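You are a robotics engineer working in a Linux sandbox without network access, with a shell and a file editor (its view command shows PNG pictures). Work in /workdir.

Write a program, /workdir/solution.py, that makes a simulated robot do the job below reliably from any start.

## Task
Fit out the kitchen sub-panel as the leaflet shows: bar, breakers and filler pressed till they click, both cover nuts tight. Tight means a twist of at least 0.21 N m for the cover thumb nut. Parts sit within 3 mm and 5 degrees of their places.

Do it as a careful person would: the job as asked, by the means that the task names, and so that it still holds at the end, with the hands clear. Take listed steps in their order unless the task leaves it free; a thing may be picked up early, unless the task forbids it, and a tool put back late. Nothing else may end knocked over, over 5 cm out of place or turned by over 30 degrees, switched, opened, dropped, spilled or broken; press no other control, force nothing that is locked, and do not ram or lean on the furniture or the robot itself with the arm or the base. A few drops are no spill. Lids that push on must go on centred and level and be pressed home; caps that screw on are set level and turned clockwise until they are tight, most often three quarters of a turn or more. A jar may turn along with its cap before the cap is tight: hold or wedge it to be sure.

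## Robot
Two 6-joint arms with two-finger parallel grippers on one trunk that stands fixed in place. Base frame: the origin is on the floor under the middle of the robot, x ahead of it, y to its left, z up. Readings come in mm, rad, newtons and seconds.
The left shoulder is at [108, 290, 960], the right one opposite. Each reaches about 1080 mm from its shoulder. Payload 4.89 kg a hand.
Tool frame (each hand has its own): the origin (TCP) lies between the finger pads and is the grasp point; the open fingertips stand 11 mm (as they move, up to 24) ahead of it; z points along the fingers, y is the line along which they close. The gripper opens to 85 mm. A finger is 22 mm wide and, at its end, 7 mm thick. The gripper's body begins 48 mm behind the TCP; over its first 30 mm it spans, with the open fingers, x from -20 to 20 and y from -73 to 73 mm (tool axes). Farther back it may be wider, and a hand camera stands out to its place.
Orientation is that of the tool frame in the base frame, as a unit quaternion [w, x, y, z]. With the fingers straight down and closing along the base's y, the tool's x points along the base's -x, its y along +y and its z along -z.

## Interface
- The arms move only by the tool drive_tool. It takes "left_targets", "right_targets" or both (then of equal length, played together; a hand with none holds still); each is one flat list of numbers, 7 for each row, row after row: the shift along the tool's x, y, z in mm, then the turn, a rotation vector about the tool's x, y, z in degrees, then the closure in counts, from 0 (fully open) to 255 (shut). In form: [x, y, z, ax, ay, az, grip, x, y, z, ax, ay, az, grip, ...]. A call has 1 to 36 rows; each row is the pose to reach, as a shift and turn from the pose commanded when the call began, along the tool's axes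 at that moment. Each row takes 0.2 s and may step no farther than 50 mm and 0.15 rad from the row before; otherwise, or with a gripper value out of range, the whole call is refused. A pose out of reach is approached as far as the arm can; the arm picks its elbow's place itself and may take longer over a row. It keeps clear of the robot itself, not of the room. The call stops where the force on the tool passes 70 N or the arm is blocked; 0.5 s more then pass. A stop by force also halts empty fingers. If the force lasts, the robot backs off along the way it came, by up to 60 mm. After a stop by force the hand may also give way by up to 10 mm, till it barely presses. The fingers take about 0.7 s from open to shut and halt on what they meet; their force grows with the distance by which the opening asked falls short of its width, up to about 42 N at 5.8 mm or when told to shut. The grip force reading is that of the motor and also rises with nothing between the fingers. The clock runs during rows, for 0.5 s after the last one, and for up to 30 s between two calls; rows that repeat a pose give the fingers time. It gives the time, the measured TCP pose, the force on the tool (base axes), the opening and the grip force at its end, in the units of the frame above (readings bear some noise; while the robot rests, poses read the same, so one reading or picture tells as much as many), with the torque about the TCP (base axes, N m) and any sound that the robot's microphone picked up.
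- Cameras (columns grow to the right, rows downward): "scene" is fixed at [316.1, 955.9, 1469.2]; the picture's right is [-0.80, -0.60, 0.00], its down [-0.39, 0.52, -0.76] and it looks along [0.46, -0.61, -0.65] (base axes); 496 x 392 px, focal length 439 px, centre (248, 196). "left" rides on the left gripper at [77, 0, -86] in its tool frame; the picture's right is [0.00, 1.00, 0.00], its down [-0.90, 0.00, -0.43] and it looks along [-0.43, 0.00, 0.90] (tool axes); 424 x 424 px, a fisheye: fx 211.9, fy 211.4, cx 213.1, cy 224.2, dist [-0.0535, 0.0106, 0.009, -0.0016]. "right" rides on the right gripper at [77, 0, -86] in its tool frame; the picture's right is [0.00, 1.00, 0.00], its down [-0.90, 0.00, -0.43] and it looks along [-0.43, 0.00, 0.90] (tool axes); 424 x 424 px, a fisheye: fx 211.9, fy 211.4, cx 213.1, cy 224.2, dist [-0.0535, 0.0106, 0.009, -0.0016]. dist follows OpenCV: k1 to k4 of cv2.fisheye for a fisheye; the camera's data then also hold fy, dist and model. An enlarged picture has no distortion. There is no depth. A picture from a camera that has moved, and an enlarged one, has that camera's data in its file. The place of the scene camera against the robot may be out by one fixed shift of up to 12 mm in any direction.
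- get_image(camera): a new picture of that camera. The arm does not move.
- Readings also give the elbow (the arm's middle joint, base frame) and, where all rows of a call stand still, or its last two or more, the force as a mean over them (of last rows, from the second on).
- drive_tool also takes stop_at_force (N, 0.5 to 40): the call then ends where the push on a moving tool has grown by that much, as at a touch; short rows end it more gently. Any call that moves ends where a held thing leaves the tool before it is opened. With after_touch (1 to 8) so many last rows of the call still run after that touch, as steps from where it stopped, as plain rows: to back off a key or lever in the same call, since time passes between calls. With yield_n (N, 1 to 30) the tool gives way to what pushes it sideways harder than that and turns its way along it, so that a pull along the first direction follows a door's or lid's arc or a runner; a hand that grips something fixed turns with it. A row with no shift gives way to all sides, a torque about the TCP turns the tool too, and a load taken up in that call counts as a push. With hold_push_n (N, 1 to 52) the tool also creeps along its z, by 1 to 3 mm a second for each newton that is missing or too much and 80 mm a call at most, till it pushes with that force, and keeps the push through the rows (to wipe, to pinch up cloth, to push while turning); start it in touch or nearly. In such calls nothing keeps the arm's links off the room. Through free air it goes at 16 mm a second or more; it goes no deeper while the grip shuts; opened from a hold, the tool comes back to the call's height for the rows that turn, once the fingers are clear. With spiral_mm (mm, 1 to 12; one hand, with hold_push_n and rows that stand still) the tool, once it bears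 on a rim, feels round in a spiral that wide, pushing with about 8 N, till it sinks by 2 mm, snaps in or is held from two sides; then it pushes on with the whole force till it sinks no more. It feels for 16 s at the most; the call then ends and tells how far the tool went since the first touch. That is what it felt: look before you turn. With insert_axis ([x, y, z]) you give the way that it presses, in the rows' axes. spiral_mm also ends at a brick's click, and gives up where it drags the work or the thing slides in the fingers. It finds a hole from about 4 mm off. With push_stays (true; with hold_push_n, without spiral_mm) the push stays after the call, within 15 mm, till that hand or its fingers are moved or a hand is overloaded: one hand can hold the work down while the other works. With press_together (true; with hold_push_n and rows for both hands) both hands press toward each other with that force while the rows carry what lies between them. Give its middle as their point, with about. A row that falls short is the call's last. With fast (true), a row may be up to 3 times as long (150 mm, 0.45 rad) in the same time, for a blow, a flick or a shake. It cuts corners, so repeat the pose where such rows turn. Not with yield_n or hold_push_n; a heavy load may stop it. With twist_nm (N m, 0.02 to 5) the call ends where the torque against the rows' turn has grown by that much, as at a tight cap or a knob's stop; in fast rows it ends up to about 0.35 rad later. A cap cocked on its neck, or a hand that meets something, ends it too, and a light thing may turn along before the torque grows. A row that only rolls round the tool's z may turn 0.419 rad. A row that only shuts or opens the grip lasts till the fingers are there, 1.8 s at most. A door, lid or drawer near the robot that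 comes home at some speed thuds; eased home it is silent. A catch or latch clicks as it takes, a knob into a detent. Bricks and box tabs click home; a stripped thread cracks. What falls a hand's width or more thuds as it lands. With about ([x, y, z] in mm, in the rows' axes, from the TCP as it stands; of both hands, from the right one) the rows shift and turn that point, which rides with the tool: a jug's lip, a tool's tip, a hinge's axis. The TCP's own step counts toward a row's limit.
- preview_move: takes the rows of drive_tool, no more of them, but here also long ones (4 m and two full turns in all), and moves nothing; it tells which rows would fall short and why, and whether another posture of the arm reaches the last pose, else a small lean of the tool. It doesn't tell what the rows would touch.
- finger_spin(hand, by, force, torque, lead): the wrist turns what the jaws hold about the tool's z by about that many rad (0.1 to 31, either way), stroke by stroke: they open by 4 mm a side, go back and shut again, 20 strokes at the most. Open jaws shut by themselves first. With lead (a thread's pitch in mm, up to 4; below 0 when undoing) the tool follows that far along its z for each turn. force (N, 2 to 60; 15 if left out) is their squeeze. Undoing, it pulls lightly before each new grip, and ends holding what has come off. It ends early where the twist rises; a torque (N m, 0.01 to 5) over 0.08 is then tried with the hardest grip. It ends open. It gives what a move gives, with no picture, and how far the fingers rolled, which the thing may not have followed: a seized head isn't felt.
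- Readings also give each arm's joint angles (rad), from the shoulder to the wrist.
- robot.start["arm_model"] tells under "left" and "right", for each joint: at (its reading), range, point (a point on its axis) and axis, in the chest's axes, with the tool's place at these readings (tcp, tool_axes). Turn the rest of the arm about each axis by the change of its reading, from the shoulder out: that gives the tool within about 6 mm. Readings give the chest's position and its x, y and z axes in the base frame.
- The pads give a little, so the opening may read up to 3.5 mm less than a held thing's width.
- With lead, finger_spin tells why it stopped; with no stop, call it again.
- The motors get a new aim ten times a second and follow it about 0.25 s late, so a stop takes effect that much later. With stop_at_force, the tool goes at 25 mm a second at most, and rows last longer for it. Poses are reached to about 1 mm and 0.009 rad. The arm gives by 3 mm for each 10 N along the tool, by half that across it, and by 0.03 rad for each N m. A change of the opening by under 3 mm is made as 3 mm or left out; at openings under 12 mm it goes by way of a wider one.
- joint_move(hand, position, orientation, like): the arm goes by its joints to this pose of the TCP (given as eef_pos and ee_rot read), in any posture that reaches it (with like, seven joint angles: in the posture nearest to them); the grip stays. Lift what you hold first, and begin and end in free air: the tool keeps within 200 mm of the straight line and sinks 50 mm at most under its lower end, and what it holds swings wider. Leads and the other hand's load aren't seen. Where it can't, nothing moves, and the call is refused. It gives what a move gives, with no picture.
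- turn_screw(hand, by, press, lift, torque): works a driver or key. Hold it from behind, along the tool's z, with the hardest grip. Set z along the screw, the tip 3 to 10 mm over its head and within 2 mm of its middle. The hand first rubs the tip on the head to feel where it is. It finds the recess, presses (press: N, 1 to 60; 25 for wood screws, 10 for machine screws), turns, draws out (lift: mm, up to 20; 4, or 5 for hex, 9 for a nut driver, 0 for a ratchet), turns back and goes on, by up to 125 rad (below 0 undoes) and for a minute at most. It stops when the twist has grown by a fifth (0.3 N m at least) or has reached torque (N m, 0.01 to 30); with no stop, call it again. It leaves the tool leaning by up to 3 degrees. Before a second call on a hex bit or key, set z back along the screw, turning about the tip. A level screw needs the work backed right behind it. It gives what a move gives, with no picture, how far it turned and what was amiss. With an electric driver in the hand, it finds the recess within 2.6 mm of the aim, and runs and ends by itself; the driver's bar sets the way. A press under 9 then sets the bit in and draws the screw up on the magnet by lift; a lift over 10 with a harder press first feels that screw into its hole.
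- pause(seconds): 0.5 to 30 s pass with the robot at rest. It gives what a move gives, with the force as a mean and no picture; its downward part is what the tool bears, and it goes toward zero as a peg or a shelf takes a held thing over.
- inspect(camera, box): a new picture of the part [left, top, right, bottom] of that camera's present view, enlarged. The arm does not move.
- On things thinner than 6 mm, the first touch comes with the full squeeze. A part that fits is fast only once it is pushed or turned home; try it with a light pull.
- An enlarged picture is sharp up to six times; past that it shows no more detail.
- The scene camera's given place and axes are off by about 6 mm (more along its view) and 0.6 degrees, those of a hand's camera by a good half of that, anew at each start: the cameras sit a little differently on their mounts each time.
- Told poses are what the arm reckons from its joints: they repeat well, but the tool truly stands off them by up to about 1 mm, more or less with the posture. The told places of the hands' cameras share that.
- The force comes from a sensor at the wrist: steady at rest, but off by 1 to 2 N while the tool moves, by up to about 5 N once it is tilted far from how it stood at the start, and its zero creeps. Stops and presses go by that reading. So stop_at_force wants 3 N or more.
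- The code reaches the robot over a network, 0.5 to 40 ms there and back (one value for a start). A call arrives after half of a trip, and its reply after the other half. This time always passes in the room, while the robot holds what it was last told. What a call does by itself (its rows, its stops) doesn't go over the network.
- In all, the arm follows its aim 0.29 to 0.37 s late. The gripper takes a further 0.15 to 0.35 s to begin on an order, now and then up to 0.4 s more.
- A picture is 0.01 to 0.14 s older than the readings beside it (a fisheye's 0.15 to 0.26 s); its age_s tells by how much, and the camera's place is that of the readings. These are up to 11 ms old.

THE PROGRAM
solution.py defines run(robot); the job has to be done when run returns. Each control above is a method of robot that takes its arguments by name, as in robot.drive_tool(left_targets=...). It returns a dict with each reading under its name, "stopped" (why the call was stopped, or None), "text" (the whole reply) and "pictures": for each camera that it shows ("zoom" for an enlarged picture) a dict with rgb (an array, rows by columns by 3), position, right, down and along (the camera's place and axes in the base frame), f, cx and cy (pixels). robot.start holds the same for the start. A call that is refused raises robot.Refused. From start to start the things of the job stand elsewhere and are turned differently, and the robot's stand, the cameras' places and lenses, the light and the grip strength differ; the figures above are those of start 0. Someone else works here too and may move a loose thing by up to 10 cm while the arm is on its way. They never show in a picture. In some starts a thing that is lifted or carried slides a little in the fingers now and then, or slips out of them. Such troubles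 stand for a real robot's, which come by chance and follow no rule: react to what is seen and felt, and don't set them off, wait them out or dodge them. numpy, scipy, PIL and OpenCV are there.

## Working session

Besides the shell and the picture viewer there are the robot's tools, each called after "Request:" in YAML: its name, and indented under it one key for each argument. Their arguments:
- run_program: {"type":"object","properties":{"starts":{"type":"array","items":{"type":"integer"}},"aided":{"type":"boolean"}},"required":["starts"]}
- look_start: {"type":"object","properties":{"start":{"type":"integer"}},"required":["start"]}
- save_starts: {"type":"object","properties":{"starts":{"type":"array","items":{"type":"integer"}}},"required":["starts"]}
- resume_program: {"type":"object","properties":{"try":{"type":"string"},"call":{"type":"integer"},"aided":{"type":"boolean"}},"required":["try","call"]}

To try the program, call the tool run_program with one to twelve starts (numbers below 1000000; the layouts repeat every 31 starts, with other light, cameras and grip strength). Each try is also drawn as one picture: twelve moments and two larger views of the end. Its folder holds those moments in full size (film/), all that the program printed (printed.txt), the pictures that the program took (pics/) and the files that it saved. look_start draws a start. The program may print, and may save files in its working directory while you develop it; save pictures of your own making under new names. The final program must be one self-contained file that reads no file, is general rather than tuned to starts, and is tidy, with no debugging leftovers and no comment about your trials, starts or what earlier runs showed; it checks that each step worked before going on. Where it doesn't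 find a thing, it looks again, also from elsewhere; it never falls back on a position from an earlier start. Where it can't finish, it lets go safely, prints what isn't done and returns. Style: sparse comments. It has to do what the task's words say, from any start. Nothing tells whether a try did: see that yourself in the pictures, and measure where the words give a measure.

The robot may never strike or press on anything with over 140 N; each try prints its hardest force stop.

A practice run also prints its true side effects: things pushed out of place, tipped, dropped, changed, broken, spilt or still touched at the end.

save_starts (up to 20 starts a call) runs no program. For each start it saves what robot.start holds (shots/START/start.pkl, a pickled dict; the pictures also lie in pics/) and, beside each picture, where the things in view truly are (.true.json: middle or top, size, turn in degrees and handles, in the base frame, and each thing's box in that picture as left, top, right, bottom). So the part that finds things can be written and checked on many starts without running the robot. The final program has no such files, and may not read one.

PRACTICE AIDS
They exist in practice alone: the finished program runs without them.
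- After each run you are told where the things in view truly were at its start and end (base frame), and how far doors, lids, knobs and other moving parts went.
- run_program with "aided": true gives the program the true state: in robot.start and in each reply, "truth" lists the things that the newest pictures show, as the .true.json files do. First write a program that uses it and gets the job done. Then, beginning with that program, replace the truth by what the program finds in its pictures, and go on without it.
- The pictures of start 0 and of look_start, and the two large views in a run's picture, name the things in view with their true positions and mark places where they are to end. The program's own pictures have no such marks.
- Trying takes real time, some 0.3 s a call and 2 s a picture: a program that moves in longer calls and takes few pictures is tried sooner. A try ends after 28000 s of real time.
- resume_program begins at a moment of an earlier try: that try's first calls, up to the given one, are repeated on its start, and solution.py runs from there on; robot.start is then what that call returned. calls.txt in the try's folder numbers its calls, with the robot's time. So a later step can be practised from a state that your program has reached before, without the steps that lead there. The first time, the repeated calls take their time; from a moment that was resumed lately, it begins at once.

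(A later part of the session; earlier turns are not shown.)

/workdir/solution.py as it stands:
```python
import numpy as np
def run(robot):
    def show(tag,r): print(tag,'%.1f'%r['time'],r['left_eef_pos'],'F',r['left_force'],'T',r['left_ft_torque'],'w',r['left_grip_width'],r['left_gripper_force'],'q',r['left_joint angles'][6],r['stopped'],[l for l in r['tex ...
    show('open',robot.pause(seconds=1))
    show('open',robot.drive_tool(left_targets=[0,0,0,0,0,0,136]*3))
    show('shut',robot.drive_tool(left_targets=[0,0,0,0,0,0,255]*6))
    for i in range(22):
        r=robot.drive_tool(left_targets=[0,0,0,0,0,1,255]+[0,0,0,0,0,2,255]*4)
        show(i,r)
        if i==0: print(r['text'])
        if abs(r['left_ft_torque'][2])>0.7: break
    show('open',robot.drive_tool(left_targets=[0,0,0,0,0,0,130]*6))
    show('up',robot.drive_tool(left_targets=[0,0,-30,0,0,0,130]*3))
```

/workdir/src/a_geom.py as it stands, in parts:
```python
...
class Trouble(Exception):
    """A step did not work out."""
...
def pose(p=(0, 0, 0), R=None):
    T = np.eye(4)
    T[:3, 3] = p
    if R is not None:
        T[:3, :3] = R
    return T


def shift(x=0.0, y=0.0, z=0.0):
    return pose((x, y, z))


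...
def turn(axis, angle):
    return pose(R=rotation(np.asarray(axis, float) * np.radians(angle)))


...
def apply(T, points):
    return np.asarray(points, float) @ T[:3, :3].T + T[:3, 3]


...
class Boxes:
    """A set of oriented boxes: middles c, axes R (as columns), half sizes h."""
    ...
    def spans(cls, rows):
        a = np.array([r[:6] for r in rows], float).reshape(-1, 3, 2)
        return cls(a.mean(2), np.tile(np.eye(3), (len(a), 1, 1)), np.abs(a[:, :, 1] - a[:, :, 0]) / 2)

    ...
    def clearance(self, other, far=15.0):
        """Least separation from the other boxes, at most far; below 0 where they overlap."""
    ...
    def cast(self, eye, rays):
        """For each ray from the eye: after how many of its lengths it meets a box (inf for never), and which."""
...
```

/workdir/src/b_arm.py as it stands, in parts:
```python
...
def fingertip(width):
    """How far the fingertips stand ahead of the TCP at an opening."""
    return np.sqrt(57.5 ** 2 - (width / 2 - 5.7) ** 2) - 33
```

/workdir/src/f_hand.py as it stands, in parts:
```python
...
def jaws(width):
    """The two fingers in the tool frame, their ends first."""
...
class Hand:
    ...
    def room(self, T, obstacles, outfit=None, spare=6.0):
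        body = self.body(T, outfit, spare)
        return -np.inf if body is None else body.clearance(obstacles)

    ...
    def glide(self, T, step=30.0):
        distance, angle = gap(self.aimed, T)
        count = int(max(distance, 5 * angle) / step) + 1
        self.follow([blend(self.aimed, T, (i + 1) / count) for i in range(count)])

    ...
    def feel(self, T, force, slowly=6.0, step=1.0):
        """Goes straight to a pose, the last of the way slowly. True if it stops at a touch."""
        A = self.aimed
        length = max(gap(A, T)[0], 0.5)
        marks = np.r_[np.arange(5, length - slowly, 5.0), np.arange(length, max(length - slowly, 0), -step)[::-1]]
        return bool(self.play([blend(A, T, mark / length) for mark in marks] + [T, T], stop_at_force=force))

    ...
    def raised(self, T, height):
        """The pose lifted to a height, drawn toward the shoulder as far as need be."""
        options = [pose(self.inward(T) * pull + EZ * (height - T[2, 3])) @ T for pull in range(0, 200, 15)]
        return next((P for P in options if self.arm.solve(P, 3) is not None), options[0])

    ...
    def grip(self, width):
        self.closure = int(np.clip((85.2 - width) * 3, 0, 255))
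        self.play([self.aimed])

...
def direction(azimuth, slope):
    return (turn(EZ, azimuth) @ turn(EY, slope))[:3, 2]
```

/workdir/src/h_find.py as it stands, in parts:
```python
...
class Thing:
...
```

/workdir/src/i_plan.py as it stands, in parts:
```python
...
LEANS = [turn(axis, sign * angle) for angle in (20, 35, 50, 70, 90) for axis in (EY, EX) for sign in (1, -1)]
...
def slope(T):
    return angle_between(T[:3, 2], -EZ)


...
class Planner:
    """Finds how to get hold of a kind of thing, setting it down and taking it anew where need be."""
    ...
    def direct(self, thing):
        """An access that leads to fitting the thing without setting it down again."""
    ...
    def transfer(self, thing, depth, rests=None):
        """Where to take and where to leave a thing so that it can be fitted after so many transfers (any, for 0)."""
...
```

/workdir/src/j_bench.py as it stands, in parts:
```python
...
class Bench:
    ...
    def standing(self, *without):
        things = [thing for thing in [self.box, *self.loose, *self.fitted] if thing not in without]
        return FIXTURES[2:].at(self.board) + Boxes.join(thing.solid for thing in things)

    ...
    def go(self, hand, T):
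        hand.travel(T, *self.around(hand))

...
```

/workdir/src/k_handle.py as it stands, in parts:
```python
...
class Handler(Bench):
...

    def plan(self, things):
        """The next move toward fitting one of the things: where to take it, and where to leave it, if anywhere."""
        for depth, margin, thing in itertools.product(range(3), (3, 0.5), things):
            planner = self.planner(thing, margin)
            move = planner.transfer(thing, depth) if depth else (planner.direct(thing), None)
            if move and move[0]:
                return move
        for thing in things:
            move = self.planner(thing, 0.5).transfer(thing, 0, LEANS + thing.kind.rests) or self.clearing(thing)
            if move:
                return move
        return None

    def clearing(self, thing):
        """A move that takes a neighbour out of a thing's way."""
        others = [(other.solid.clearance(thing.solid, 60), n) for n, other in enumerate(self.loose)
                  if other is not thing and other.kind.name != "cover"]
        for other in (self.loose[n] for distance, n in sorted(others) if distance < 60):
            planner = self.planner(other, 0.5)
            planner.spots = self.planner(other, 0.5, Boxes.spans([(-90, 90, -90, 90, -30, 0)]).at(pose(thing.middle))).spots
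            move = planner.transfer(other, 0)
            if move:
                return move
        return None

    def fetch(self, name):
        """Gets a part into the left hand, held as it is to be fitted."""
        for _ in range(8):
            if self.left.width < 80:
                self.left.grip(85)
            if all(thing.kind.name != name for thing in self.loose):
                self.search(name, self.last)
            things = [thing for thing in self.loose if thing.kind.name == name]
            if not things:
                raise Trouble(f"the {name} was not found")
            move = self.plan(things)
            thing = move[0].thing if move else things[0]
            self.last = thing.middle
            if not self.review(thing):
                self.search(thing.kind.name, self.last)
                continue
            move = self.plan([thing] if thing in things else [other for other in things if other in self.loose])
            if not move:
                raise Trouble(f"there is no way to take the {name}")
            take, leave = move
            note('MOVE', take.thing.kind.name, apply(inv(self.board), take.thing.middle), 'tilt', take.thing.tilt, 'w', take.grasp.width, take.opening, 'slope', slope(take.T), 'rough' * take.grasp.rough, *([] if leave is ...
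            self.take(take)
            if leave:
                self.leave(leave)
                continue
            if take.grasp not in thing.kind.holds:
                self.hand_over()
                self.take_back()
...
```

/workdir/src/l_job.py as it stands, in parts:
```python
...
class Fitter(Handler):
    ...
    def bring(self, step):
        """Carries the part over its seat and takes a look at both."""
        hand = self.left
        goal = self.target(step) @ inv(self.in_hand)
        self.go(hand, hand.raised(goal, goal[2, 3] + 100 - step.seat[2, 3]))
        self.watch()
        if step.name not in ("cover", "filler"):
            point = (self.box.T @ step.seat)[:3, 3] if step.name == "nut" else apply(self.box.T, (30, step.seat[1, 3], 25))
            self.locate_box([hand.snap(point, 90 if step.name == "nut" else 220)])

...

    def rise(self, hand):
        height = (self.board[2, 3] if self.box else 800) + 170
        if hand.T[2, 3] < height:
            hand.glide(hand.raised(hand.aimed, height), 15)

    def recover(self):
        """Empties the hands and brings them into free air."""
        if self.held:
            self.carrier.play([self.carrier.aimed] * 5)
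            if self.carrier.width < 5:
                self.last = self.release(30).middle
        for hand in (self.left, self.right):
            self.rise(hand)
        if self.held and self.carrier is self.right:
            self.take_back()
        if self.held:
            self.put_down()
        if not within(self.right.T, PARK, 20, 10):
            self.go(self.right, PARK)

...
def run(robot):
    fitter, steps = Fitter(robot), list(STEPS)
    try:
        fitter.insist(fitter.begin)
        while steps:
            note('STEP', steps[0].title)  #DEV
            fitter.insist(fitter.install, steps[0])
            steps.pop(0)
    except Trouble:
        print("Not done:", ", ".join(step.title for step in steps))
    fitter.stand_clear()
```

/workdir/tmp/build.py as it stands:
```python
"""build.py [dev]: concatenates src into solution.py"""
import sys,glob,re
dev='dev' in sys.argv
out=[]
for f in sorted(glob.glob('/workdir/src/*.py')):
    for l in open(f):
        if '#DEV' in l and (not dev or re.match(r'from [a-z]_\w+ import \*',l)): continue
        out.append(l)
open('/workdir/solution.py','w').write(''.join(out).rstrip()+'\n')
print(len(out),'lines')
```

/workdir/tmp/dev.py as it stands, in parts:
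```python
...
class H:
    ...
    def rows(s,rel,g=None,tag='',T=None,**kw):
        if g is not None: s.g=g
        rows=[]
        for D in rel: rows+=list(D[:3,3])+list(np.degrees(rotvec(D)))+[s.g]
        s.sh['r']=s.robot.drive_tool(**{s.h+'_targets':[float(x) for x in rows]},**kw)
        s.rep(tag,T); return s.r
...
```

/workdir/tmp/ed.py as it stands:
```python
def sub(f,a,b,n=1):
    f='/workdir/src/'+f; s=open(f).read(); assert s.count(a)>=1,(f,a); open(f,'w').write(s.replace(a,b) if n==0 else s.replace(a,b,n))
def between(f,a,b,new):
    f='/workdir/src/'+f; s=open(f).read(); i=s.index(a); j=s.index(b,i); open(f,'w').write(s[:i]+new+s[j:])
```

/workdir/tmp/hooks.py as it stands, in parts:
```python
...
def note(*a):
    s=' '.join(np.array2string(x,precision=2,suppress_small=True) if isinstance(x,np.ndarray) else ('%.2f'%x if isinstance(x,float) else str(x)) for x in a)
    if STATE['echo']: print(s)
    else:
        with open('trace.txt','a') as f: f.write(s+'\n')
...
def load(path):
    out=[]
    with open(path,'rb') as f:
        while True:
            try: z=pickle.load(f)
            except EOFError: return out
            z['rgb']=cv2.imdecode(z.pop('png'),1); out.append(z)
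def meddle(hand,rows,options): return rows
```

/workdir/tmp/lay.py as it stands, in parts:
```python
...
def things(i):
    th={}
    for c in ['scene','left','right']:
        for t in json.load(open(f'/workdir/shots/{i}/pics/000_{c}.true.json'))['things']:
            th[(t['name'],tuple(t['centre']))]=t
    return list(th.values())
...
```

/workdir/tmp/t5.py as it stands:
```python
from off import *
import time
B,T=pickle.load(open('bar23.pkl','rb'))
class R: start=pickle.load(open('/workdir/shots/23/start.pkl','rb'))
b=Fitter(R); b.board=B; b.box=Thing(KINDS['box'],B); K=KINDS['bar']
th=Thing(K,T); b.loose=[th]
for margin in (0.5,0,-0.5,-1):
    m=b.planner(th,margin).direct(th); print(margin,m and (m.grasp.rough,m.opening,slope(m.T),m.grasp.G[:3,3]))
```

```bash
cd /workdir/tmp && python3 - <<'EOF'
from ed import *
between('k_handle.py','    def plan(self','    def fetch','''    def plan(self, things):
        """The next move toward fitting one of the things: where to take it, and where to leave it, if anywhere."""
        if STATE.pop('drag', 0): STATE['drag'] = STATE.pop('again', 0); return None  #DEV
        for (depth, margin), thing in itertools.product([*itertools.product(range(3), (3, 0.5)), (0, -0.5)], things):
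            planner = self.planner(thing, margin)
            move = planner.transfer(thing, depth) if depth else (planner.direct(thing), None)
            if move and move[0]:
                return move
        for margin, thing in itertools.product((0.5, -0.5), things):
            move = self.planner(thing, margin).transfer(thing, 0, LEANS + thing.kind.rests)
            if move:
                return move
        return next(filter(None, map(self.clearing, things)), None)

    def clearing(self, thing):
        """A move that takes a neighbour out of a thing's way."""
        if not Planner(self.left, thing.kind, self.board, self.standing(*self.loose), 0.5).manages(thing):
            return None
        others = [(other.solid.clearance(thing.solid, 60), n) for n, other in enumerate(self.loose)
                  if other is not thing and other.kind.name != "cover"]
        for other in (self.loose[n] for distance, n in sorted(others) if distance < 60):
            planner = self.planner(other, 0.5)
            planner.spots = self.planner(other, 0.5, Boxes.spans([(-90, 90, -90, 90, -30, 0)]).at(pose(thing.middle))).spots
            move = planner.transfer(other, 0)
            if move:
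                return move
        return None

    def drag(self, thing):
        """Draws a thing that cannot be gripped into more room, with the shut fingertips on its top."""
        hand, planner = self.left, self.planner(thing, 0.5)
        touch, move = planner.dragging(thing)
        note('DRAG', thing.kind.name, move[:3, 3], slope(touch))  #DEV
        hand.grip(0)
        self.go(hand, hand.raised(touch, touch[2, 3] + 90))
        hand.glide(shift(z=15) @ touch, 15)
        if hand.feel(shift(z=-8) @ touch, 7, 20):
            hand.feel(move @ hand.aimed, 20, 0)
            thing.T = move @ thing.T
        hand.glide(shift(z=20) @ hand.aimed, 15)
        self.rise(hand)

    def rise(self, hand):
        height = (self.board[2, 3] if self.box else 800) + 170
        if hand.T[2, 3] < height:
            hand.glide(hand.raised(hand.aimed, height), 15)

''')
between('l_job.py','    def rise','    def recover','')
sub('k_handle.py','''                raise Trouble(f"there is no way to take the {name}")
''','''                self.drag(thing)
                continue
''')
sub('k_handle.py','''            move = self.plan([thing] if thing in things else [other for other in things if other in self.loose])
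''','''            things = [thing] if thing in things else [other for other in things if other in self.loose]
            move = self.plan(things)
''')
sub('k_handle.py','''            if not move:
                self.drag(thing)
''','''            if not move:
                self.drag(things[0])
''')
open('/workdir/src/i_plan.py','a').write('''@@''')
s=open('/workdir/src/i_plan.py').read().replace('\n\n@@','''
    def manages(self, thing):
        return bool(self.direct(thing) or self.transfer(thing, 0))

    def dragging(self, thing):
        """A tool pose that has the shut fingertips on a thing's top, and the shift to draw it by."""
        solid, outfit = thing.solid, jaws(0) + self.hand.palm
        above, tight = thing.middle + 100 * EZ, min(solid.clearance(self.others), 0) - 1
        top = pose(above - EZ * min(solid.cast(above, -EZ[None])[0][0], 100))
        touches = [top @ turn(direction(azimuth, 90), lean) @ turn(EZ, yaw) @ DOWN @ shift(z=-fingertip(0))
                   for lean in (0, 15, 30) for azimuth in range(0, 360 if lean else 1, 45) for yaw in range(-90, 270, 30)]
        touches = [T for T in touches if self.hand.room(T, self.obstacles, outfit) > 1.5]
        fallback = None
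        for distance, azimuth in itertools.product((25, 50, 12, 80), range(0, 360, 30)):
            way = [pose(direction(azimuth, 90) * distance * share) for share in (1, 0.75, 0.5, 0.25)]
            moved = Thing(self.kind, way[0] @ thing.T)
            if moved.solid.clearance(self.ground[0], 100) < solid.clearance(self.ground[0], 100) + 0.5 \\
                    and all(solid.at(move).clearance(self.others) > tight for move in way):
                touch = next((T for T in touches if self.hand.room(way[0] @ T, self.obstacles, outfit) > 1.5), None)
                if touch is not None and self.manages(moved):
                    return touch, way[0]
                fallback = fallback or (touch is not None and (touch, way[0]))
        if not fallback:
            raise Trouble(f"there is no way to take the {self.kind.name}")
        return fallback

''')
open('/workdir/src/i_plan.py','w').write(s+'\n')
s=open('/workdir/tmp/hooks.py').read().replace('def meddle(hand,rows,options): return rows\n','''import json,zlib
CFG=json.load(open('/workdir/tmp/meddle.json'))
STATE.update(CFG.get('state',{}))
RNG=np.random.default_rng(zlib.crc32(os.getcwd().encode()))
DROPS={}
def meddle(hand,rows,options):
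    """simulated slip: opens the fingers part way through a carry"""
    if not CFG.get('p') or options or not len(hand.load) or len(rows)<12 or hand.closure<255: return rows
    step=STATE.get('step','')
    if DROPS.get(step) or not any(k in step for k in CFG['steps']): return rows
    if CFG.get('bring') and not STATE.get('bringing'): return rows
    if RNG.random()>CFG['p']: return rows
    DROPS[step]=1
    k=int(len(rows)*RNG.uniform(*CFG['at'])); k=min(k,len(rows)-4)
    c=max(0,int((85.2-hand.width-12)*3))
    note('DROP',step,k,len(rows))
    return [tuple(r[:6])+((c,) if i>=k else (r[6],)) for i,r in enumerate(rows[:k+4])]
''')
open('/workdir/tmp/hooks.py','w').write(s)
sub('l_job.py',"note('STEP', steps[0].title)  #DEV","note('STEP', steps[0].title); STATE['step'] = steps[0].title  #DEV")
sub('l_job.py','''        self.go(hand, hand.raised(goal, goal[2, 3] + 100 - step.seat[2, 3]))
''','''        STATE['bringing'] = 1  #DEV
        self.go(hand, hand.raised(goal, goal[2, 3] + 100 - step.seat[2, 3]))
        STATE['bringing'] = 0  #DEV
''')
EOF
tail -32 ../src/i_plan.py | head -8; echo '{}' > meddle.json; cat >> t5.py <<'EOF'
t=time.time(); touch,move=b.planner(th,.5).dragging(th); print(time.time()-t,slope(touch),move[:3,3])
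EOF
python3 t5.py; cd ..; python3 tmp/build.py dev
```

```text
                        lying = Thing(kind, leave.thing.T @ settle)
                        leads_on[leave.thing] = self.direct(lying) if depth == 1 else self.transfer(lying, depth - 1)
                    if leads_on.get(leave.thing, True):
                        return take, leave
        return None

    def manages(self, thing):
        return bool(self.direct(thing) or self.transfer(thing, 0))
0.5 None
0 (False, 28, np.float64(1.2780996085406537), array([22.33899197, 12.14285714, 10.        ]))
-0.5 (False, 28, np.float64(1.2780996085406537), array([22.33899197, 12.14285714, 10.        ]))
-1 (False, 28, np.float64(1.2780996085406537), array([20.83899197,  6.07142857, 10.        ]))
4.200072288513184 0.0 [1.5308085e-15 2.5000000e+01 1.5308085e-15]
1949 lines
```

```bash
cd /workdir/tmp && python3 - <<'EOF'
from ed import *
sub('i_plan.py','''            if moved.solid.clearance(self.ground[0], 100) < solid.clearance(self.ground[0], 100) + 0.5 \\
                    and all(solid.at(move).clearance(self.others) > tight for move in way):
''','''            before, after = apply(inv(self.board), [thing.middle, moved.middle])[:, 0]
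            if after > min(before, BOARD[0] + 30) and all(solid.at(move).clearance(self.others) > tight for move in way):
''')
s=open('hooks.py').read().replace("CFG=json.load(open('/workdir/tmp/meddle.json'))","ALL=json.load(open('/workdir/tmp/meddle.json')); CFG=ALL.get(os.getcwd().split('start')[-1],ALL.get('all',{}))")
open('hooks.py','w').write(s)
EOF
echo '{"13":{"state":{"drag":1,"again":1}}}' > meddle.json; cd ..; python3 tmp/build.py dev
```

```text
1949 lines
```

Request:
run_program:
  starts: [1,3,4,5,6,7,8,10,12,13,18,23]

```text
start 1: the program ran to its end; ended at 1751 s after 648 calls; force stops 0; side effects: none; picture: runs/023_start1/film.png
truly, at the start (base frame, mm): sub-panel box middle [844.0, 349.0, 791.0], turned -90.0 degrees; sub-panel cover middle [800.0, 643.0, 780.0], turned 0.0 degrees; forty amp breaker middle [791.0, -5.0, 788.0], turned -90.0 degrees; ground fault breaker middle [640.0, 200.0, 766.0], turned 173.0 degrees; twenty amp breaker middle [687.0, 30.0, 788.0], turned -90.0 degrees; fifteen amp breaker middle [792.0, 70.0, 788.0], turned -90.0 degrees; ground fault breaker middle [793.0, 150.0, 788.0], turned -90.0 degrees; twenty amp breaker middle [670.0, 84.0, 766.0], turned 84.0 degrees; twenty amp breaker middle [686.0, -27.0, 788.0], turned -90.0 degrees; fifteen amp breaker middle [898.0, 134.0, 788.0], turned -90.0 degrees; neutral bar middle [655.0, 367.0, 765.0], turned -59.0 degrees; cover thumb nut middle [690.0, 204.0, 762.0], turned 14.0 degrees; filler plate middle [658.0, 484.0, 766.0], turned -119.0 degrees; cover thumb nut middle [995.0, -8.0, 762.0], turned 62.0 degrees; folded orange t-shirt middle [804.0, -231.0, 774.0], turned -89.0 degrees; folded orange t-shirt middle [813.0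, -228.0, 754.0], turned -91.0 degrees
truly, at the end (base frame, mm): sub-panel box middle [845.0, 349.0, 791.0], turned -90.0 degrees; sub-panel cover middle [845.0, 348.0, 826.0], turned -91.0 degrees; forty amp breaker middle [813.0, 451.0, 801.0], turned -90.0 degrees; ground fault breaker middle [812.0, 413.0, 801.0], turned -90.0 degrees; twenty amp breaker middle [811.0, 286.0, 801.0], turned -90.0 degrees; fifteen amp breaker middle [812.0, 362.0, 801.0], turned -90.0 degrees; ground fault breaker middle [812.0, 337.0, 801.0], turned -91.0 degrees; twenty amp breaker middle [811.0, 261.0, 801.0], turned -91.0 degrees; twenty amp breaker middle [812.0, 388.0, 801.0], turned -90.0 degrees; fifteen amp breaker middle [811.0, 235.0, 801.0], turned -91.0 degrees; neutral bar middle [903.0, 349.0, 786.0], turned -90.0 degrees; cover thumb nut middle [891.0, 481.0, 823.0], turned -3.0 degrees; filler plate middle [812.0, 311.0, 821.0], turned 90.0 degrees; cover thumb nut middle [889.0, 217.0, 823.0], turned -1.0 degrees; sub-panel leaflet middle [1050.0, 348.0, 887.0], turned -90.0 degrees; panel layout board middle [887.0, 349.0, 755.0], turned -90.0 degrees
299 s: the left hand did not arrive: stopped in row 6 (left hand): the held thing left the tool; the commanded pose is now the measured one
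345 s: the left hand did not arrive: stopped in row 8 (left hand): the held thing left the tool; the commanded pose is now the measured one
887 s: the left hand did not arrive: stopped in row 9 (left hand): the held thing left the tool; the commanded pose is now the measured one
1174 s: the left hand did not arrive: stopped in row 27 (left hand): the held thing left the tool; the commanded pose is now the measured one

start 3: the program ran to its end; ended at 2669 s after 999 calls; force stops 0; side effects: none; picture: runs/023_start3/film.png
truly, at the start (base frame, mm): sub-panel box middle [846.0, 346.0, 791.0], turned -90.0 degrees; sub-panel cover middle [799.0, 639.0, 780.0], turned 0.0 degrees; forty amp breaker middle [795.0, -9.0, 788.0], turned -90.0 degrees; ground fault breaker middle [667.0, 167.0, 766.0], turned -87.0 degrees; twenty amp breaker middle [691.0, 26.0, 788.0], turned -90.0 degrees; fifteen amp breaker middle [635.0, 265.0, 767.0], turned 180.0 degrees; ground fault breaker middle [796.0, 146.0, 788.0], turned -90.0 degrees; twenty amp breaker middle [691.0, 83.0, 788.0], turned -90.0 degrees; twenty amp breaker middle [690.0, -32.0, 788.0], turned -90.0 degrees; fifteen amp breaker middle [901.0, 131.0, 788.0], turned -90.0 degrees; neutral bar middle [691.0, 407.0, 765.0], turned -120.0 degrees; cover thumb nut middle [901.0, 56.0, 762.0], turned -90.0 degrees; filler plate middle [681.0, 506.0, 769.0], turned -90.0 degrees; cover thumb nut middle [999.0, 84.0, 762.0], turned 87.0 degrees; folded orange t-shirt middle [804.0, -231.0, 774.0], turned -89.0 degrees; folded orange t-shirt middle [813.0, -229.0, 754.0], turned -91.0 degrees
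truly, at the end (base frame, mm): sub-panel box middle [846.0, 346.0, 791.0], turned -90.0 degrees; sub-panel cover middle [847.0, 345.0, 826.0], turned -90.0 degrees; forty amp breaker middle [813.0, 447.0, 801.0], turned -90.0 degrees; ground fault breaker middle [813.0, 333.0, 801.0], turned -90.0 degrees; twenty amp breaker middle [813.0, 282.0, 801.0], turned -90.0 degrees; fifteen amp breaker middle [813.0, 231.0, 801.0], turned -90.0 degrees; ground fault breaker middle [813.0, 409.0, 801.0], turned -90.0 degrees; twenty amp breaker middle [813.0, 384.0, 801.0], turned -90.0 degrees; twenty amp breaker middle [813.0, 257.0, 801.0], turned -90.0 degrees; fifteen amp breaker middle [813.0, 358.0, 801.0], turned -90.0 degrees; neutral bar middle [904.0, 346.0, 786.0], turned -90.0 degrees; cover thumb nut middle [769.0, -20.0, 762.0], turned -74.0 degrees; filler plate middle [813.0, 307.0, 821.0], turned 90.0 degrees; cover thumb nut middle [891.0, 478.0, 823.0], turned -58.0 degrees; sub-panel leaflet middle [1056.0, 344.0, 887.0], turned -91.0 degrees; panel layout board middle [888.0, 346.0, 755.0], turned -90.0 degrees
544 s: the left hand did not arrive: stopped in row 5 (left hand): the held thing left the tool; the commanded pose is now the measured one
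828 s: the left hand did not arrive: stopped in row 17 (left hand): the held thing left the tool; the commanded pose is now the measured one
1084 s: the left hand did not arrive: stopped in row 8 (left hand): the held thing left the tool; the commanded pose is now the measured one
1162 s: the left hand did not arrive: stopped in row 9 (left hand): the held thing left the tool; the commanded pose is now the measured one
1294 s: the left hand did not arrive: stopped in row 10 (left hand): the held thing left the tool; the commanded pose is now the measured one
1707 s: the nut could not be set upright
2100 s: the nut could not be set upright
2398 s: the fingers did not close on the part
2437 s: the fingers met something on their way
2475 s: the fingers met something on their way
2513 s: the fingers did not close on the part
2552 s: the fingers did not close on the part
2593 s: the fingers did not close on the part
2631 s: the fingers did not close on the part
2667 s: the fingers did not close on the part
Not done: right thumb nut

start 4: the program ran to its end; ended at 1602 s after 538 calls; force stops 0; side effects: none; picture: runs/023_start4/film.png
truly, at the start (base frame, mm): sub-panel box middle [854.0, 367.0, 791.0], turned -89.0 degrees; sub-panel cover middle [805.0, 659.0, 780.0], turned 1.0 degrees; forty amp breaker middle [808.0, 11.0, 788.0], turned -89.0 degrees; ground fault breaker middle [653.0, 196.0, 766.0], turned 105.0 degrees; twenty amp breaker middle [702.0, 45.0, 788.0], turned -89.0 degrees; fifteen amp breaker middle [807.0, 86.0, 788.0], turned -89.0 degrees; ground fault breaker middle [806.0, 166.0, 788.0], turned -89.0 degrees; twenty amp breaker middle [727.0, 122.0, 766.0], turned 22.0 degrees; twenty amp breaker middle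 [657.0, 4.0, 766.0], turned -175.0 degrees; fifteen amp breaker middle [911.0, 152.0, 788.0], turned -89.0 degrees; neutral bar middle [691.0, 326.0, 768.0], turned -40.0 degrees; cover thumb nut middle [1010.0, 31.0, 762.0], turned 8.0 degrees; filler plate middle [682.0, 494.0, 766.0], turned 131.0 degrees; cover thumb nut middle [661.0, 149.0, 762.0], turned -36.0 degrees; folded orange t-shirt middle [804.0, -231.0, 774.0], turned -89.0 degrees
truly, at the end (base frame, mm): sub-panel box middle [855.0, 367.0, 791.0], turned -89.0 degrees; sub-panel cover middle [856.0, 367.0, 826.0], turned -89.0 degrees; forty amp breaker middle [821.0, 468.0, 801.0], turned -89.0 degrees; ground fault breaker middle [822.0, 354.0, 801.0], turned -89.0 degrees; twenty amp breaker middle [821.0, 405.0, 801.0], turned -89.0 degrees; fifteen amp breaker middle [821.0, 379.0, 801.0], turned -90.0 degrees; ground fault breaker middle [821.0, 430.0, 801.0], turned -89.0 degrees; twenty amp breaker middle [822.0, 303.0, 801.0], turned -90.0 degrees; twenty amp breaker middle [822.0, 278.0, 801.0], turned -90.0 degrees; fifteen amp breaker middle [823.0, 252.0, 801.0], turned -89.0 degrees; neutral bar middle [913.0, 367.0, 786.0], turned -89.0 degrees; cover thumb nut middle [901.0, 235.0, 823.0], turned -26.0 degrees; filler plate middle [823.0, 328.0, 821.0], turned -89.0 degrees; cover thumb nut middle [898.0, 499.0, 823.0], turned -39.0 degrees; panel layout board middle [897.0, 367.0, 755.0], turned -89.0 degrees; sub-panel leaflet middle [1060.0, 369.0, 887.0], turned -89.0 degrees

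start 5: the program ran to its end; ended at 1467 s after 494 calls; force stops 0; side effects: none; picture: runs/023_start5/film.png
truly, at the start (base frame, mm): sub-panel box middle [845.0, 396.0, 791.0], turned -90.0 degrees; sub-panel cover middle [799.0, 689.0, 780.0], turned 0.0 degrees; forty amp breaker middle [795.0, 41.0, 788.0], turned -90.0 degrees; ground fault breaker middle [652.0, 256.0, 766.0], turned -95.0 degrees; twenty amp breaker middle [690.0, 76.0, 788.0], turned -90.0 degrees; fifteen amp breaker middle [795.0, 116.0, 788.0], turned -90.0 degrees; ground fault breaker middle [795.0, 196.0, 788.0], turned -90.0 degrees; twenty amp breaker middle [690.0, 133.0, 788.0], turned -90.0 degrees; twenty amp breaker middle [650.0, 23.0, 766.0], turned 62.0 degrees; fifteen amp breaker middle [900.0, 181.0, 788.0], turned -90.0 degrees; neutral bar middle [690.0, 441.0, 766.0], turned 62.0 degrees; cover thumb nut middle [644.0, 191.0, 762.0], turned 105.0 degrees; filler plate middle [680.0, 556.0, 769.0], turned -90.0 degrees; cover thumb nut middle [900.0, 41.0, 762.0], turned -90.0 degrees; folded orange t-shirt middle [804.0, -181.0, 774.0], turned -89.0 degrees
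truly, at the end (base frame, mm): sub-panel box middle [846.0, 396.0, 791.0], turned -90.0 degrees; sub-panel cover middle [847.0, 396.0, 826.0], turned -90.0 degrees; forty amp breaker middle [813.0, 498.0, 801.0], turned -90.0 degrees; ground fault breaker middle [813.0, 383.0, 801.0], turned -90.0 degrees; twenty amp breaker middle [813.0, 434.0, 801.0], turned -90.0 degrees; fifteen amp breaker middle [813.0, 409.0, 801.0], turned -90.0 degrees; ground fault breaker middle [813.0, 460.0, 801.0], turned -90.0 degrees; twenty amp breaker middle [813.0, 333.0, 801.0], turned -90.0 degrees; twenty amp breaker middle [813.0, 307.0, 801.0], turned -90.0 degrees; fifteen amp breaker middle [813.0, 282.0, 801.0], turned -90.0 degrees; neutral bar middle [904.0, 396.0, 786.0], turned -90.0 degrees; cover thumb nut middle [891.0, 528.0, 823.0], turned 92.0 degrees; filler plate middle [814.0, 358.0, 821.0], turned 90.0 degrees; cover thumb nut middle [891.0, 264.0, 823.0], turned -118.0 degrees; panel layout board middle [888.0, 396.0, 755.0], turned -90.0 degrees; sub-panel leaflet middle [1051.0, 396.0, 887.0], turned -90.0 degrees
1206 s: the nut has moved

start 6: the program ran to its end; ended at 1586 s after 557 calls; force stops 0; side effects: none; picture: runs/023_start6/film.png
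truly, at the start (base frame, mm): sub-panel box middle [853.0, 371.0, 791.0], turned -89.0 degrees; sub-panel cover middle [800.0, 663.0, 780.0], turned 1.0 degrees; forty amp breaker middle [811.0, 15.0, 788.0], turned -89.0 degrees; ground fault breaker middle [703.0, 163.0, 788.0], turned -89.0 degrees; twenty amp breaker middle [639.0, 331.0, 766.0], turned 172.0 degrees; fifteen amp breaker middle [688.0, 213.0, 766.0], turned 125.0 degrees; ground fault breaker middle [808.0, 170.0, 788.0], turned -89.0 degrees; twenty amp breaker middle [704.0, 106.0, 788.0], turned -89.0 degrees; twenty amp breaker middle [706.0, -9.0, 788.0], turned -89.0 degrees; fifteen amp breaker middle [913.0, 158.0, 788.0], turned -89.0 degrees; neutral bar middle [704.0, 344.0, 765.0], turned 108.0 degrees; cover thumb nut middle [914.0, 83.0, 762.0], turned -89.0 degrees; filler plate middle [718.0, 503.0, 766.0], turned 165.0 degrees; cover thumb nut middle [635.0, 88.0, 762.0], turned 24.0 degrees
truly, at the end (base frame, mm): sub-panel box middle [853.0, 371.0, 791.0], turned -89.0 degrees; sub-panel cover middle [854.0, 371.0, 826.0], turned -89.0 degrees; forty amp breaker middle [818.0, 472.0, 801.0], turned -89.0 degrees; ground fault breaker middle [819.0, 434.0, 801.0], turned -89.0 degrees; twenty amp breaker middle [822.0, 282.0, 801.0], turned -89.0 degrees; fifteen amp breaker middle [823.0, 256.0, 801.0], turned -89.0 degrees; ground fault breaker middle [821.0, 358.0, 801.0], turned -88.0 degrees; twenty amp breaker middle [822.0, 307.0, 801.0], turned -89.0 degrees; twenty amp breaker middle [819.0, 409.0, 801.0], turned -89.0 degrees; fifteen amp breaker middle [820.0, 383.0, 801.0], turned -89.0 degrees; neutral bar middle [911.0, 373.0, 786.0], turned 91.0 degrees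; cover thumb nut middle [901.0, 240.0, 823.0], turned -89.0 degrees; filler plate middle [822.0, 333.0, 821.0], turned -89.0 degrees; cover thumb nut middle [895.0, 504.0, 823.0], turned 17.0 degrees; panel layout board middle [896.0, 372.0, 755.0], turned -89.0 degrees; sub-panel leaflet middle [1059.0, 376.0, 887.0], turned -89.0 degrees

start 7: the program ran to its end; ended at 1598 s after 530 calls; force stops 0; side effects: none; picture: runs/023_start7/film.png
truly, at the start (base frame, mm): sub-panel box middle [858.0, 357.0, 791.0], turned -91.0 degrees; sub-panel cover middle [816.0, 651.0, 780.0], turned -1.0 degrees; forty amp breaker middle [801.0, 3.0, 788.0], turned -91.0 degrees; ground fault breaker middle [657.0, 143.0, 766.0], turned 169.0 degrees; twenty amp breaker middle [697.0, 40.0, 788.0], turned -91.0 degrees; fifteen amp breaker middle [803.0, 78.0, 788.0], turned -91.0 degrees; ground fault breaker middle [804.0, 158.0, 788.0], turned -91.0 degrees; twenty amp breaker middle [633.0, 238.0, 766.0], turned -178.0 degrees; twenty amp breaker middle [696.0, -18.0, 788.0], turned -91.0 degrees; fifteen amp breaker middle [909.0, 141.0, 788.0], turned -91.0 degrees; neutral bar middle [687.0, 388.0, 768.0], turned -102.0 degrees; cover thumb nut middle [719.0, 200.0, 762.0], turned 143.0 degrees; filler plate middle [702.0, 489.0, 766.0], turned 132.0 degrees; cover thumb nut middle [906.0, 1.0, 762.0], turned -91.0 degrees; folded orange t-shirt middle [804.0, -231.0, 774.0], turned -89.0 degrees; folded orange t-shirt middle [813.0, -229.0, 754.0], turned -91.0 degrees
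truly, at the end (base frame, mm): sub-panel box middle [858.0, 357.0, 791.0], turned -91.0 degrees; sub-panel cover middle [858.0, 356.0, 826.0], turned -91.0 degrees; forty amp breaker middle [827.0, 459.0, 801.0], turned -91.0 degrees; ground fault breaker middle [825.0, 345.0, 801.0], turned -91.0 degrees; twenty amp breaker middle [824.0, 294.0, 801.0], turned -91.0 degrees; fifteen amp breaker middle [825.0, 370.0, 801.0], turned -91.0 degrees; ground fault breaker middle [826.0, 421.0, 801.0], turned -91.0 degrees; twenty amp breaker middle [823.0, 269.0, 801.0], turned -91.0 degrees; twenty amp breaker middle [826.0, 396.0, 801.0], turned -91.0 degrees; fifteen amp breaker middle [823.0, 243.0, 801.0], turned -91.0 degrees; neutral bar middle [916.0, 356.0, 786.0], turned -91.0 degrees; cover thumb nut middle [905.0, 488.0, 823.0], turned 103.0 degrees; filler plate middle [824.0, 319.0, 821.0], turned -91.0 degrees; cover thumb nut middle [901.0, 224.0, 823.0], turned -101.0 degrees; panel layout board middle [901.0, 356.0, 755.0], turned -91.0 degrees; sub-panel leaflet middle [1064.0, 353.0, 887.0], turned -91.0 degrees

start 8: the program ran to its end; ended at 1878 s after 663 calls; force stops 0; side effects: none; picture: runs/023_start8/film.png
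truly, at the start (base frame, mm): sub-panel box middle [855.0, 355.0, 791.0], turned -90.0 degrees; sub-panel cover middle [805.0, 647.0, 780.0], turned 0.0 degrees; forty amp breaker middle [807.0, -1.0, 788.0], turned -90.0 degrees; ground fault breaker middle [688.0, 197.0, 766.0], turned -45.0 degrees; twenty amp breaker middle [627.0, 271.0, 766.0], turned -175.0 degrees; fifteen amp breaker middle [807.0, 74.0, 788.0], turned -90.0 degrees; ground fault breaker middle [806.0, 154.0, 788.0], turned -90.0 degrees; twenty amp breaker middle [702.0, 91.0, 788.0], turned -90.0 degrees; twenty amp breaker middle [702.0, -24.0, 788.0], turned -90.0 degrees; fifteen amp breaker middle [911.0, 140.0, 788.0], turned -90.0 degrees; neutral bar middle [700.0, 415.0, 765.0], turned 72.0 degrees; cover thumb nut middle [912.0, 65.0, 762.0], turned -90.0 degrees; filler plate middle [688.0, 513.0, 769.0], turned -90.0 degrees; cover thumb nut middle [912.0, 0.0, 762.0], turned -90.0 degrees; folded orange t-shirt middle [804.0, -231.0, 774.0], turned -89.0 degrees; folded orange t-shirt middle [813.0, -228.0, 754.0], turned -91.0 degrees
truly, at the end (base frame, mm): sub-panel box middle [855.0, 354.0, 791.0], turned -90.0 degrees; sub-panel cover middle [856.0, 353.0, 826.0], turned -90.0 degrees; forty amp breaker middle [821.0, 456.0, 801.0], turned -90.0 degrees; ground fault breaker middle [822.0, 341.0, 801.0], turned -89.0 degrees; twenty amp breaker middle [822.0, 265.0, 801.0], turned -89.0 degrees; fifteen amp breaker middle [822.0, 367.0, 801.0], turned -90.0 degrees; ground fault breaker middle [821.0, 418.0, 801.0], turned -90.0 degrees; twenty amp breaker middle [822.0, 290.0, 801.0], turned -89.0 degrees; twenty amp breaker middle [821.0, 392.0, 801.0], turned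 -90.0 degrees; fifteen amp breaker middle [822.0, 240.0, 801.0], turned -90.0 degrees; neutral bar middle [913.0, 354.0, 786.0], turned -90.0 degrees; cover thumb nut middle [900.0, 222.0, 823.0], turned -50.0 degrees; filler plate middle [823.0, 315.0, 821.0], turned 90.0 degrees; cover thumb nut middle [899.0, 486.0, 823.0], turned -124.0 degrees; panel layout board middle [897.0, 355.0, 755.0], turned -90.0 degrees; sub-panel leaflet middle [1060.0, 356.0, 887.0], turned -90.0 degrees
182 s: the left hand did not arrive: stopped in row 5 (left hand): the held thing left the tool; the commanded pose is now the measured one
332 s: the neutral bar is not home
392 s: the fingers did not close on the part
1087 s: the left hand did not arrive: stopped in row 4 (left hand): the held thing left the tool; the commanded pose is now the measured one

start 10: the program ran to its end; ended at 1572 s after 522 calls; force stops 0; side effects: none; picture: runs/023_start10/film.png
truly, at the start (base frame, mm): sub-panel box middle [856.0, 355.0, 791.0], turned -91.0 degrees; sub-panel cover middle [814.0, 649.0, 780.0], turned -1.0 degrees; forty amp breaker middle [801.0, 1.0, 788.0], turned -91.0 degrees; ground fault breaker middle [716.0, 236.0, 766.0], turned -8.0 degrees; twenty amp breaker middle [696.0, 37.0, 788.0], turned -91.0 degrees; fifteen amp breaker middle [802.0, 76.0, 788.0], turned -91.0 degrees; ground fault breaker middle [803.0, 156.0, 788.0], turned -91.0 degrees; twenty amp breaker middle [697.0, 95.0, 788.0], turned -91.0 degrees; twenty amp breaker middle [695.0, -20.0, 788.0], turned -91.0 degrees; fifteen amp breaker middle [908.0, 139.0, 788.0], turned -91.0 degrees; neutral bar middle [679.0, 311.0, 768.0], turned 174.0 degrees; cover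 thumb nut middle [907.0, 64.0, 762.0], turned -91.0 degrees; filler plate middle [693.0, 492.0, 766.0], turned 170.0 degrees; cover thumb nut middle [1005.0, 92.0, 762.0], turned -32.0 degrees; folded orange t-shirt middle [804.0, -231.0, 774.0], turned -89.0 degrees; folded orange t-shirt middle [813.0, -229.0, 754.0], turned -91.0 degrees
truly, at the end (base frame, mm): sub-panel box middle [856.0, 355.0, 791.0], turned -91.0 degrees; sub-panel cover middle [856.0, 354.0, 826.0], turned -91.0 degrees; forty amp breaker middle [825.0, 457.0, 801.0], turned -91.0 degrees; ground fault breaker middle [823.0, 343.0, 801.0], turned -91.0 degrees; twenty amp breaker middle [824.0, 393.0, 801.0], turned -91.0 degrees; fifteen amp breaker middle [823.0, 368.0, 801.0], turned -91.0 degrees; ground fault breaker middle [824.0, 419.0, 801.0], turned -91.0 degrees; twenty amp breaker middle [822.0, 266.0, 801.0], turned -91.0 degrees; twenty amp breaker middle [822.0, 292.0, 801.0], turned -91.0 degrees; fifteen amp breaker middle [821.0, 241.0, 801.0], turned -91.0 degrees; neutral bar middle [914.0, 354.0, 786.0], turned 89.0 degrees; cover thumb nut middle [903.0, 486.0, 823.0], turned -94.0 degrees; filler plate middle [823.0, 317.0, 821.0], turned -91.0 degrees; cover thumb nut middle [899.0, 222.0, 823.0], turned -116.0 degrees; panel layout board middle [899.0, 354.0, 755.0], turned -91.0 degrees; sub-panel leaflet middle [1062.0, 352.0, 887.0], turned -91.0 degrees
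1325 s: the nut slipped out

start 12: the program ran to its end; ended at 1686 s after 580 calls; force stops 0; side effects: none; picture: runs/023_start12/film.png
truly, at the start (base frame, mm): sub-panel box middle [857.0, 357.0, 791.0], turned -89.0 degrees; sub-panel cover middle [805.0, 649.0, 780.0], turned 1.0 degrees; forty amp breaker middle [813.0, 1.0, 788.0], turned -89.0 degrees; ground fault breaker middle [665.0, 161.0, 766.0], turned 170.0 degrees; twenty amp breaker middle [707.0, 34.0, 788.0], turned -89.0 degrees; fifteen amp breaker middle [704.0, 102.0, 766.0], turned 127.0 degrees; ground fault breaker middle [810.0, 156.0, 788.0], turned -89.0 degrees; twenty amp breaker middle [712.0, 215.0, 766.0], turned -3.0 degrees; twenty amp breaker middle [708.0, -23.0, 788.0], turned -89.0 degrees; fifteen amp breaker middle [915.0, 143.0, 788.0], turned -89.0 degrees; neutral bar middle [673.0, 378.0, 767.0], turned 119.0 degrees; cover thumb nut middle [917.0, 68.0, 762.0], turned -89.0 degrees; filler plate middle [673.0, 500.0, 766.0], turned -111.0 degrees; cover thumb nut middle [918.0, 3.0, 762.0], turned -89.0 degrees; folded orange t-shirt middle [804.0, -231.0, 774.0], turned -89.0 degrees; folded orange t-shirt middle [813.0, -229.0, 754.0], turned -91.0 degrees
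truly, at the end (base frame, mm): sub-panel box middle [857.0, 357.0, 791.0], turned -89.0 degrees; sub-panel cover middle [858.0, 357.0, 826.0], turned -89.0 degrees; forty amp breaker middle [822.0, 458.0, 801.0], turned -89.0 degrees; ground fault breaker middle [824.0, 343.0, 801.0], turned -89.0 degrees; twenty amp breaker middle [825.0, 293.0, 801.0], turned -89.0 degrees; fifteen amp breaker middle [826.0, 242.0, 801.0], turned -89.0 degrees; ground fault breaker middle [823.0, 420.0, 801.0], turned -89.0 degrees; twenty amp breaker middle [825.0, 267.0, 801.0], turned -89.0 degrees; twenty amp breaker middle [823.0, 394.0, 801.0], turned -89.0 degrees; fifteen amp breaker middle [824.0, 369.0, 801.0], turned -89.0 degrees; neutral bar middle [915.0, 358.0, 786.0], turned -89.0 degrees; cover thumb nut middle [900.0, 489.0, 823.0], turned -174.0 degrees; filler plate middle [825.0, 318.0, 821.0], turned -89.0 degrees; cover thumb nut middle [904.0, 225.0, 823.0], turned -78.0 degrees; panel layout board middle [899.0, 357.0, 755.0], turned -89.0 degrees; sub-panel leaflet middle [1063.0, 360.0, 887.0], turned -89.0 degrees

start 13: the program ran to its end; ended at 1631 s after 561 calls; force stops 0; side effects: none; picture: runs/023_start13/film.png
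truly, at the start (base frame, mm): sub-panel box middle [894.0, 359.0, 791.0], turned -90.0 degrees; sub-panel cover middle [847.0, 652.0, 780.0], turned 0.0 degrees; forty amp breaker middle [844.0, 4.0, 788.0], turned -90.0 degrees; ground fault breaker middle [738.0, 195.0, 766.0], turned 38.0 degrees; twenty amp breaker middle [739.0, 39.0, 788.0], turned -90.0 degrees; fifteen amp breaker middle [844.0, 79.0, 788.0], turned -90.0 degrees; ground fault breaker middle [844.0, 159.0, 788.0], turned -90.0 degrees; twenty amp breaker middle [712.0, 89.0, 766.0], turned -89.0 degrees; twenty amp breaker middle [739.0, -18.0, 788.0], turned -90.0 degrees; fifteen amp breaker middle [949.0, 144.0, 788.0], turned -90.0 degrees; neutral bar middle [754.0, 322.0, 760.0], turned -102.0 degrees; cover thumb nut middle [949.0, 69.0, 762.0], turned -90.0 degrees; filler plate middle [716.0, 467.0, 766.0], turned 144.0 degrees; cover thumb nut middle [949.0, 4.0, 762.0], turned -90.0 degrees
truly, at the end (base frame, mm): sub-panel box middle [895.0, 359.0, 791.0], turned -90.0 degrees; sub-panel cover middle [895.0, 359.0, 826.0], turned -90.0 degrees; forty amp breaker middle [862.0, 461.0, 801.0], turned -90.0 degrees; ground fault breaker middle [862.0, 346.0, 801.0], turned -90.0 degrees; twenty amp breaker middle [862.0, 397.0, 801.0], turned -90.0 degrees; fifteen amp breaker middle [862.0, 372.0, 801.0], turned -90.0 degrees; ground fault breaker middle [862.0, 423.0, 801.0], turned -90.0 degrees; twenty amp breaker middle [862.0, 270.0, 801.0], turned -90.0 degrees; twenty amp breaker middle [862.0, 296.0, 801.0], turned -90.0 degrees; fifteen amp breaker middle [862.0, 245.0, 801.0], turned -90.0 degrees; neutral bar middle [953.0, 359.0, 786.0], turned 90.0 degrees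; cover thumb nut middle [940.0, 491.0, 823.0], turned -119.0 degrees; filler plate middle [862.0, 321.0, 821.0], turned -90.0 degrees; cover thumb nut middle [939.0, 227.0, 823.0], turned -111.0 degrees; panel layout board middle [937.0, 359.0, 755.0], turned -90.0 degrees; sub-panel leaflet middle [1101.0, 359.0, 887.0], turned -90.0 degrees

start 18: the program ran to its end; ended at 1623 s after 558 calls; force stops 0; side effects: none; picture: runs/023_start18/film.png
truly, at the start (base frame, mm): sub-panel box middle [858.0, 361.0, 791.0], turned -89.0 degrees; sub-panel cover middle [808.0, 653.0, 780.0], turned 1.0 degrees; forty amp breaker middle [811.0, 5.0, 788.0], turned -89.0 degrees; ground fault breaker middle [681.0, 164.0, 766.0], turned 158.0 degrees; twenty amp breaker middle [706.0, 39.0, 788.0], turned -89.0 degrees; fifteen amp breaker middle [810.0, 80.0, 788.0], turned -89.0 degrees; ground fault breaker middle [810.0, 160.0, 788.0], turned -89.0 degrees; twenty amp breaker middle [705.0, 97.0, 788.0], turned -89.0 degrees; twenty amp breaker middle [706.0, -18.0, 788.0], turned -89.0 degrees; fifteen amp breaker middle [915.0, 146.0, 788.0], turned -89.0 degrees; neutral bar middle [680.0, 303.0, 765.0], turned -8.0 degrees; cover thumb nut middle [916.0, 71.0, 762.0], turned -89.0 degrees; filler plate middle [718.0, 465.0, 766.0], turned 134.0 degrees; cover thumb nut middle [916.0, 6.0, 762.0], turned -89.0 degrees; folded orange t-shirt middle [804.0, -231.0, 774.0], turned -89.0 degrees; folded orange t-shirt middle [813.0, -229.0, 754.0], turned -91.0 degrees
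truly, at the end (base frame, mm): sub-panel box middle [858.0, 361.0, 791.0], turned -89.0 degrees; sub-panel cover middle [859.0, 361.0, 826.0], turned -89.0 degrees; forty amp breaker middle [824.0, 462.0, 801.0], turned -90.0 degrees; ground fault breaker middle [825.0, 348.0, 801.0], turned -89.0 degrees; twenty amp breaker middle [826.0, 297.0, 801.0], turned -90.0 degrees; fifteen amp breaker middle [825.0, 373.0, 801.0], turned -89.0 degrees; ground fault breaker middle [824.0, 424.0, 801.0], turned -90.0 degrees; twenty amp breaker middle [826.0, 272.0, 801.0], turned -89.0 degrees; twenty amp breaker middle [825.0, 398.0, 801.0], turned -90.0 degrees; fifteen amp breaker middle [826.0, 246.0, 801.0], turned -89.0 degrees; neutral bar middle [916.0, 361.0, 786.0], turned 90.0 degrees; cover thumb nut middle [904.0, 229.0, 823.0], turned -163.0 degrees; filler plate middle [826.0, 322.0, 821.0], turned -90.0 degrees; cover thumb nut middle [902.0, 493.0, 823.0], turned -75.0 degrees; panel layout board middle [900.0, 361.0, 755.0], turned -89.0 degrees; sub-panel leaflet middle [1064.0, 363.0, 887.0], turned -89.0 degrees

start 23: the program ran to its end; ended at 1609 s after 536 calls; force stops 0; side effects: none; picture: runs/023_start23/film.png
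truly, at the start (base frame, mm): sub-panel box middle [846.0, 346.0, 791.0], turned -90.0 degrees; sub-panel cover middle [799.0, 639.0, 780.0], turned 0.0 degrees; forty amp breaker middle [795.0, -9.0, 788.0], turned -90.0 degrees; ground fault breaker middle [654.0, 162.0, 766.0], turned -127.0 degrees; twenty amp breaker middle [642.0, 245.0, 766.0], turned -121.0 degrees; fifteen amp breaker middle [796.0, 66.0, 788.0], turned -90.0 degrees; ground fault breaker middle [796.0, 146.0, 788.0], turned -90.0 degrees; twenty amp breaker middle [691.0, 83.0, 788.0], turned -90.0 degrees; twenty amp breaker middle [690.0, -32.0, 788.0], turned -90.0 degrees; fifteen amp breaker middle [901.0, 131.0, 788.0], turned -90.0 degrees; neutral bar middle [705.0, 314.0, 760.0], turned 83.0 degrees; cover thumb nut middle [901.0, 56.0, 762.0], turned -90.0 degrees; filler plate middle [668.0, 424.0, 766.0], turned 160.0 degrees; cover thumb nut middle [610.0, 62.0, 756.0], turned 175.0 degrees; panel layout board middle [888.0, 346.0, 755.0], turned -90.0 degrees
truly, at the end (base frame, mm): sub-panel box middle [846.0, 346.0, 791.0], turned -90.0 degrees; sub-panel cover middle [845.0, 345.0, 826.0], turned -90.0 degrees; forty amp breaker middle [813.0, 447.0, 801.0], turned -90.0 degrees; ground fault breaker middle [813.0, 333.0, 801.0], turned -90.0 degrees; twenty amp breaker middle [813.0, 257.0, 801.0], turned -90.0 degrees; fifteen amp breaker middle [813.0, 358.0, 801.0], turned -90.0 degrees; ground fault breaker middle [813.0, 409.0, 801.0], turned -90.0 degrees; twenty amp breaker middle [813.0, 384.0, 801.0], turned -90.0 degrees; twenty amp breaker middle [813.0, 282.0, 801.0], turned -90.0 degrees; fifteen amp breaker middle [813.0, 231.0, 801.0], turned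 -90.0 degrees; neutral bar middle [904.0, 346.0, 786.0], turned 90.0 degrees; cover thumb nut middle [891.0, 478.0, 823.0], turned -113.0 degrees; filler plate middle [813.0, 307.0, 821.0], turned -90.0 degrees; cover thumb nut middle [891.0, 214.0, 823.0], turned -75.0 degrees; sub-panel leaflet middle [1052.0, 346.0, 887.0], turned -90.0 degrees; panel layout board middle [888.0, 346.0, 755.0], turned -90.0 degrees
```

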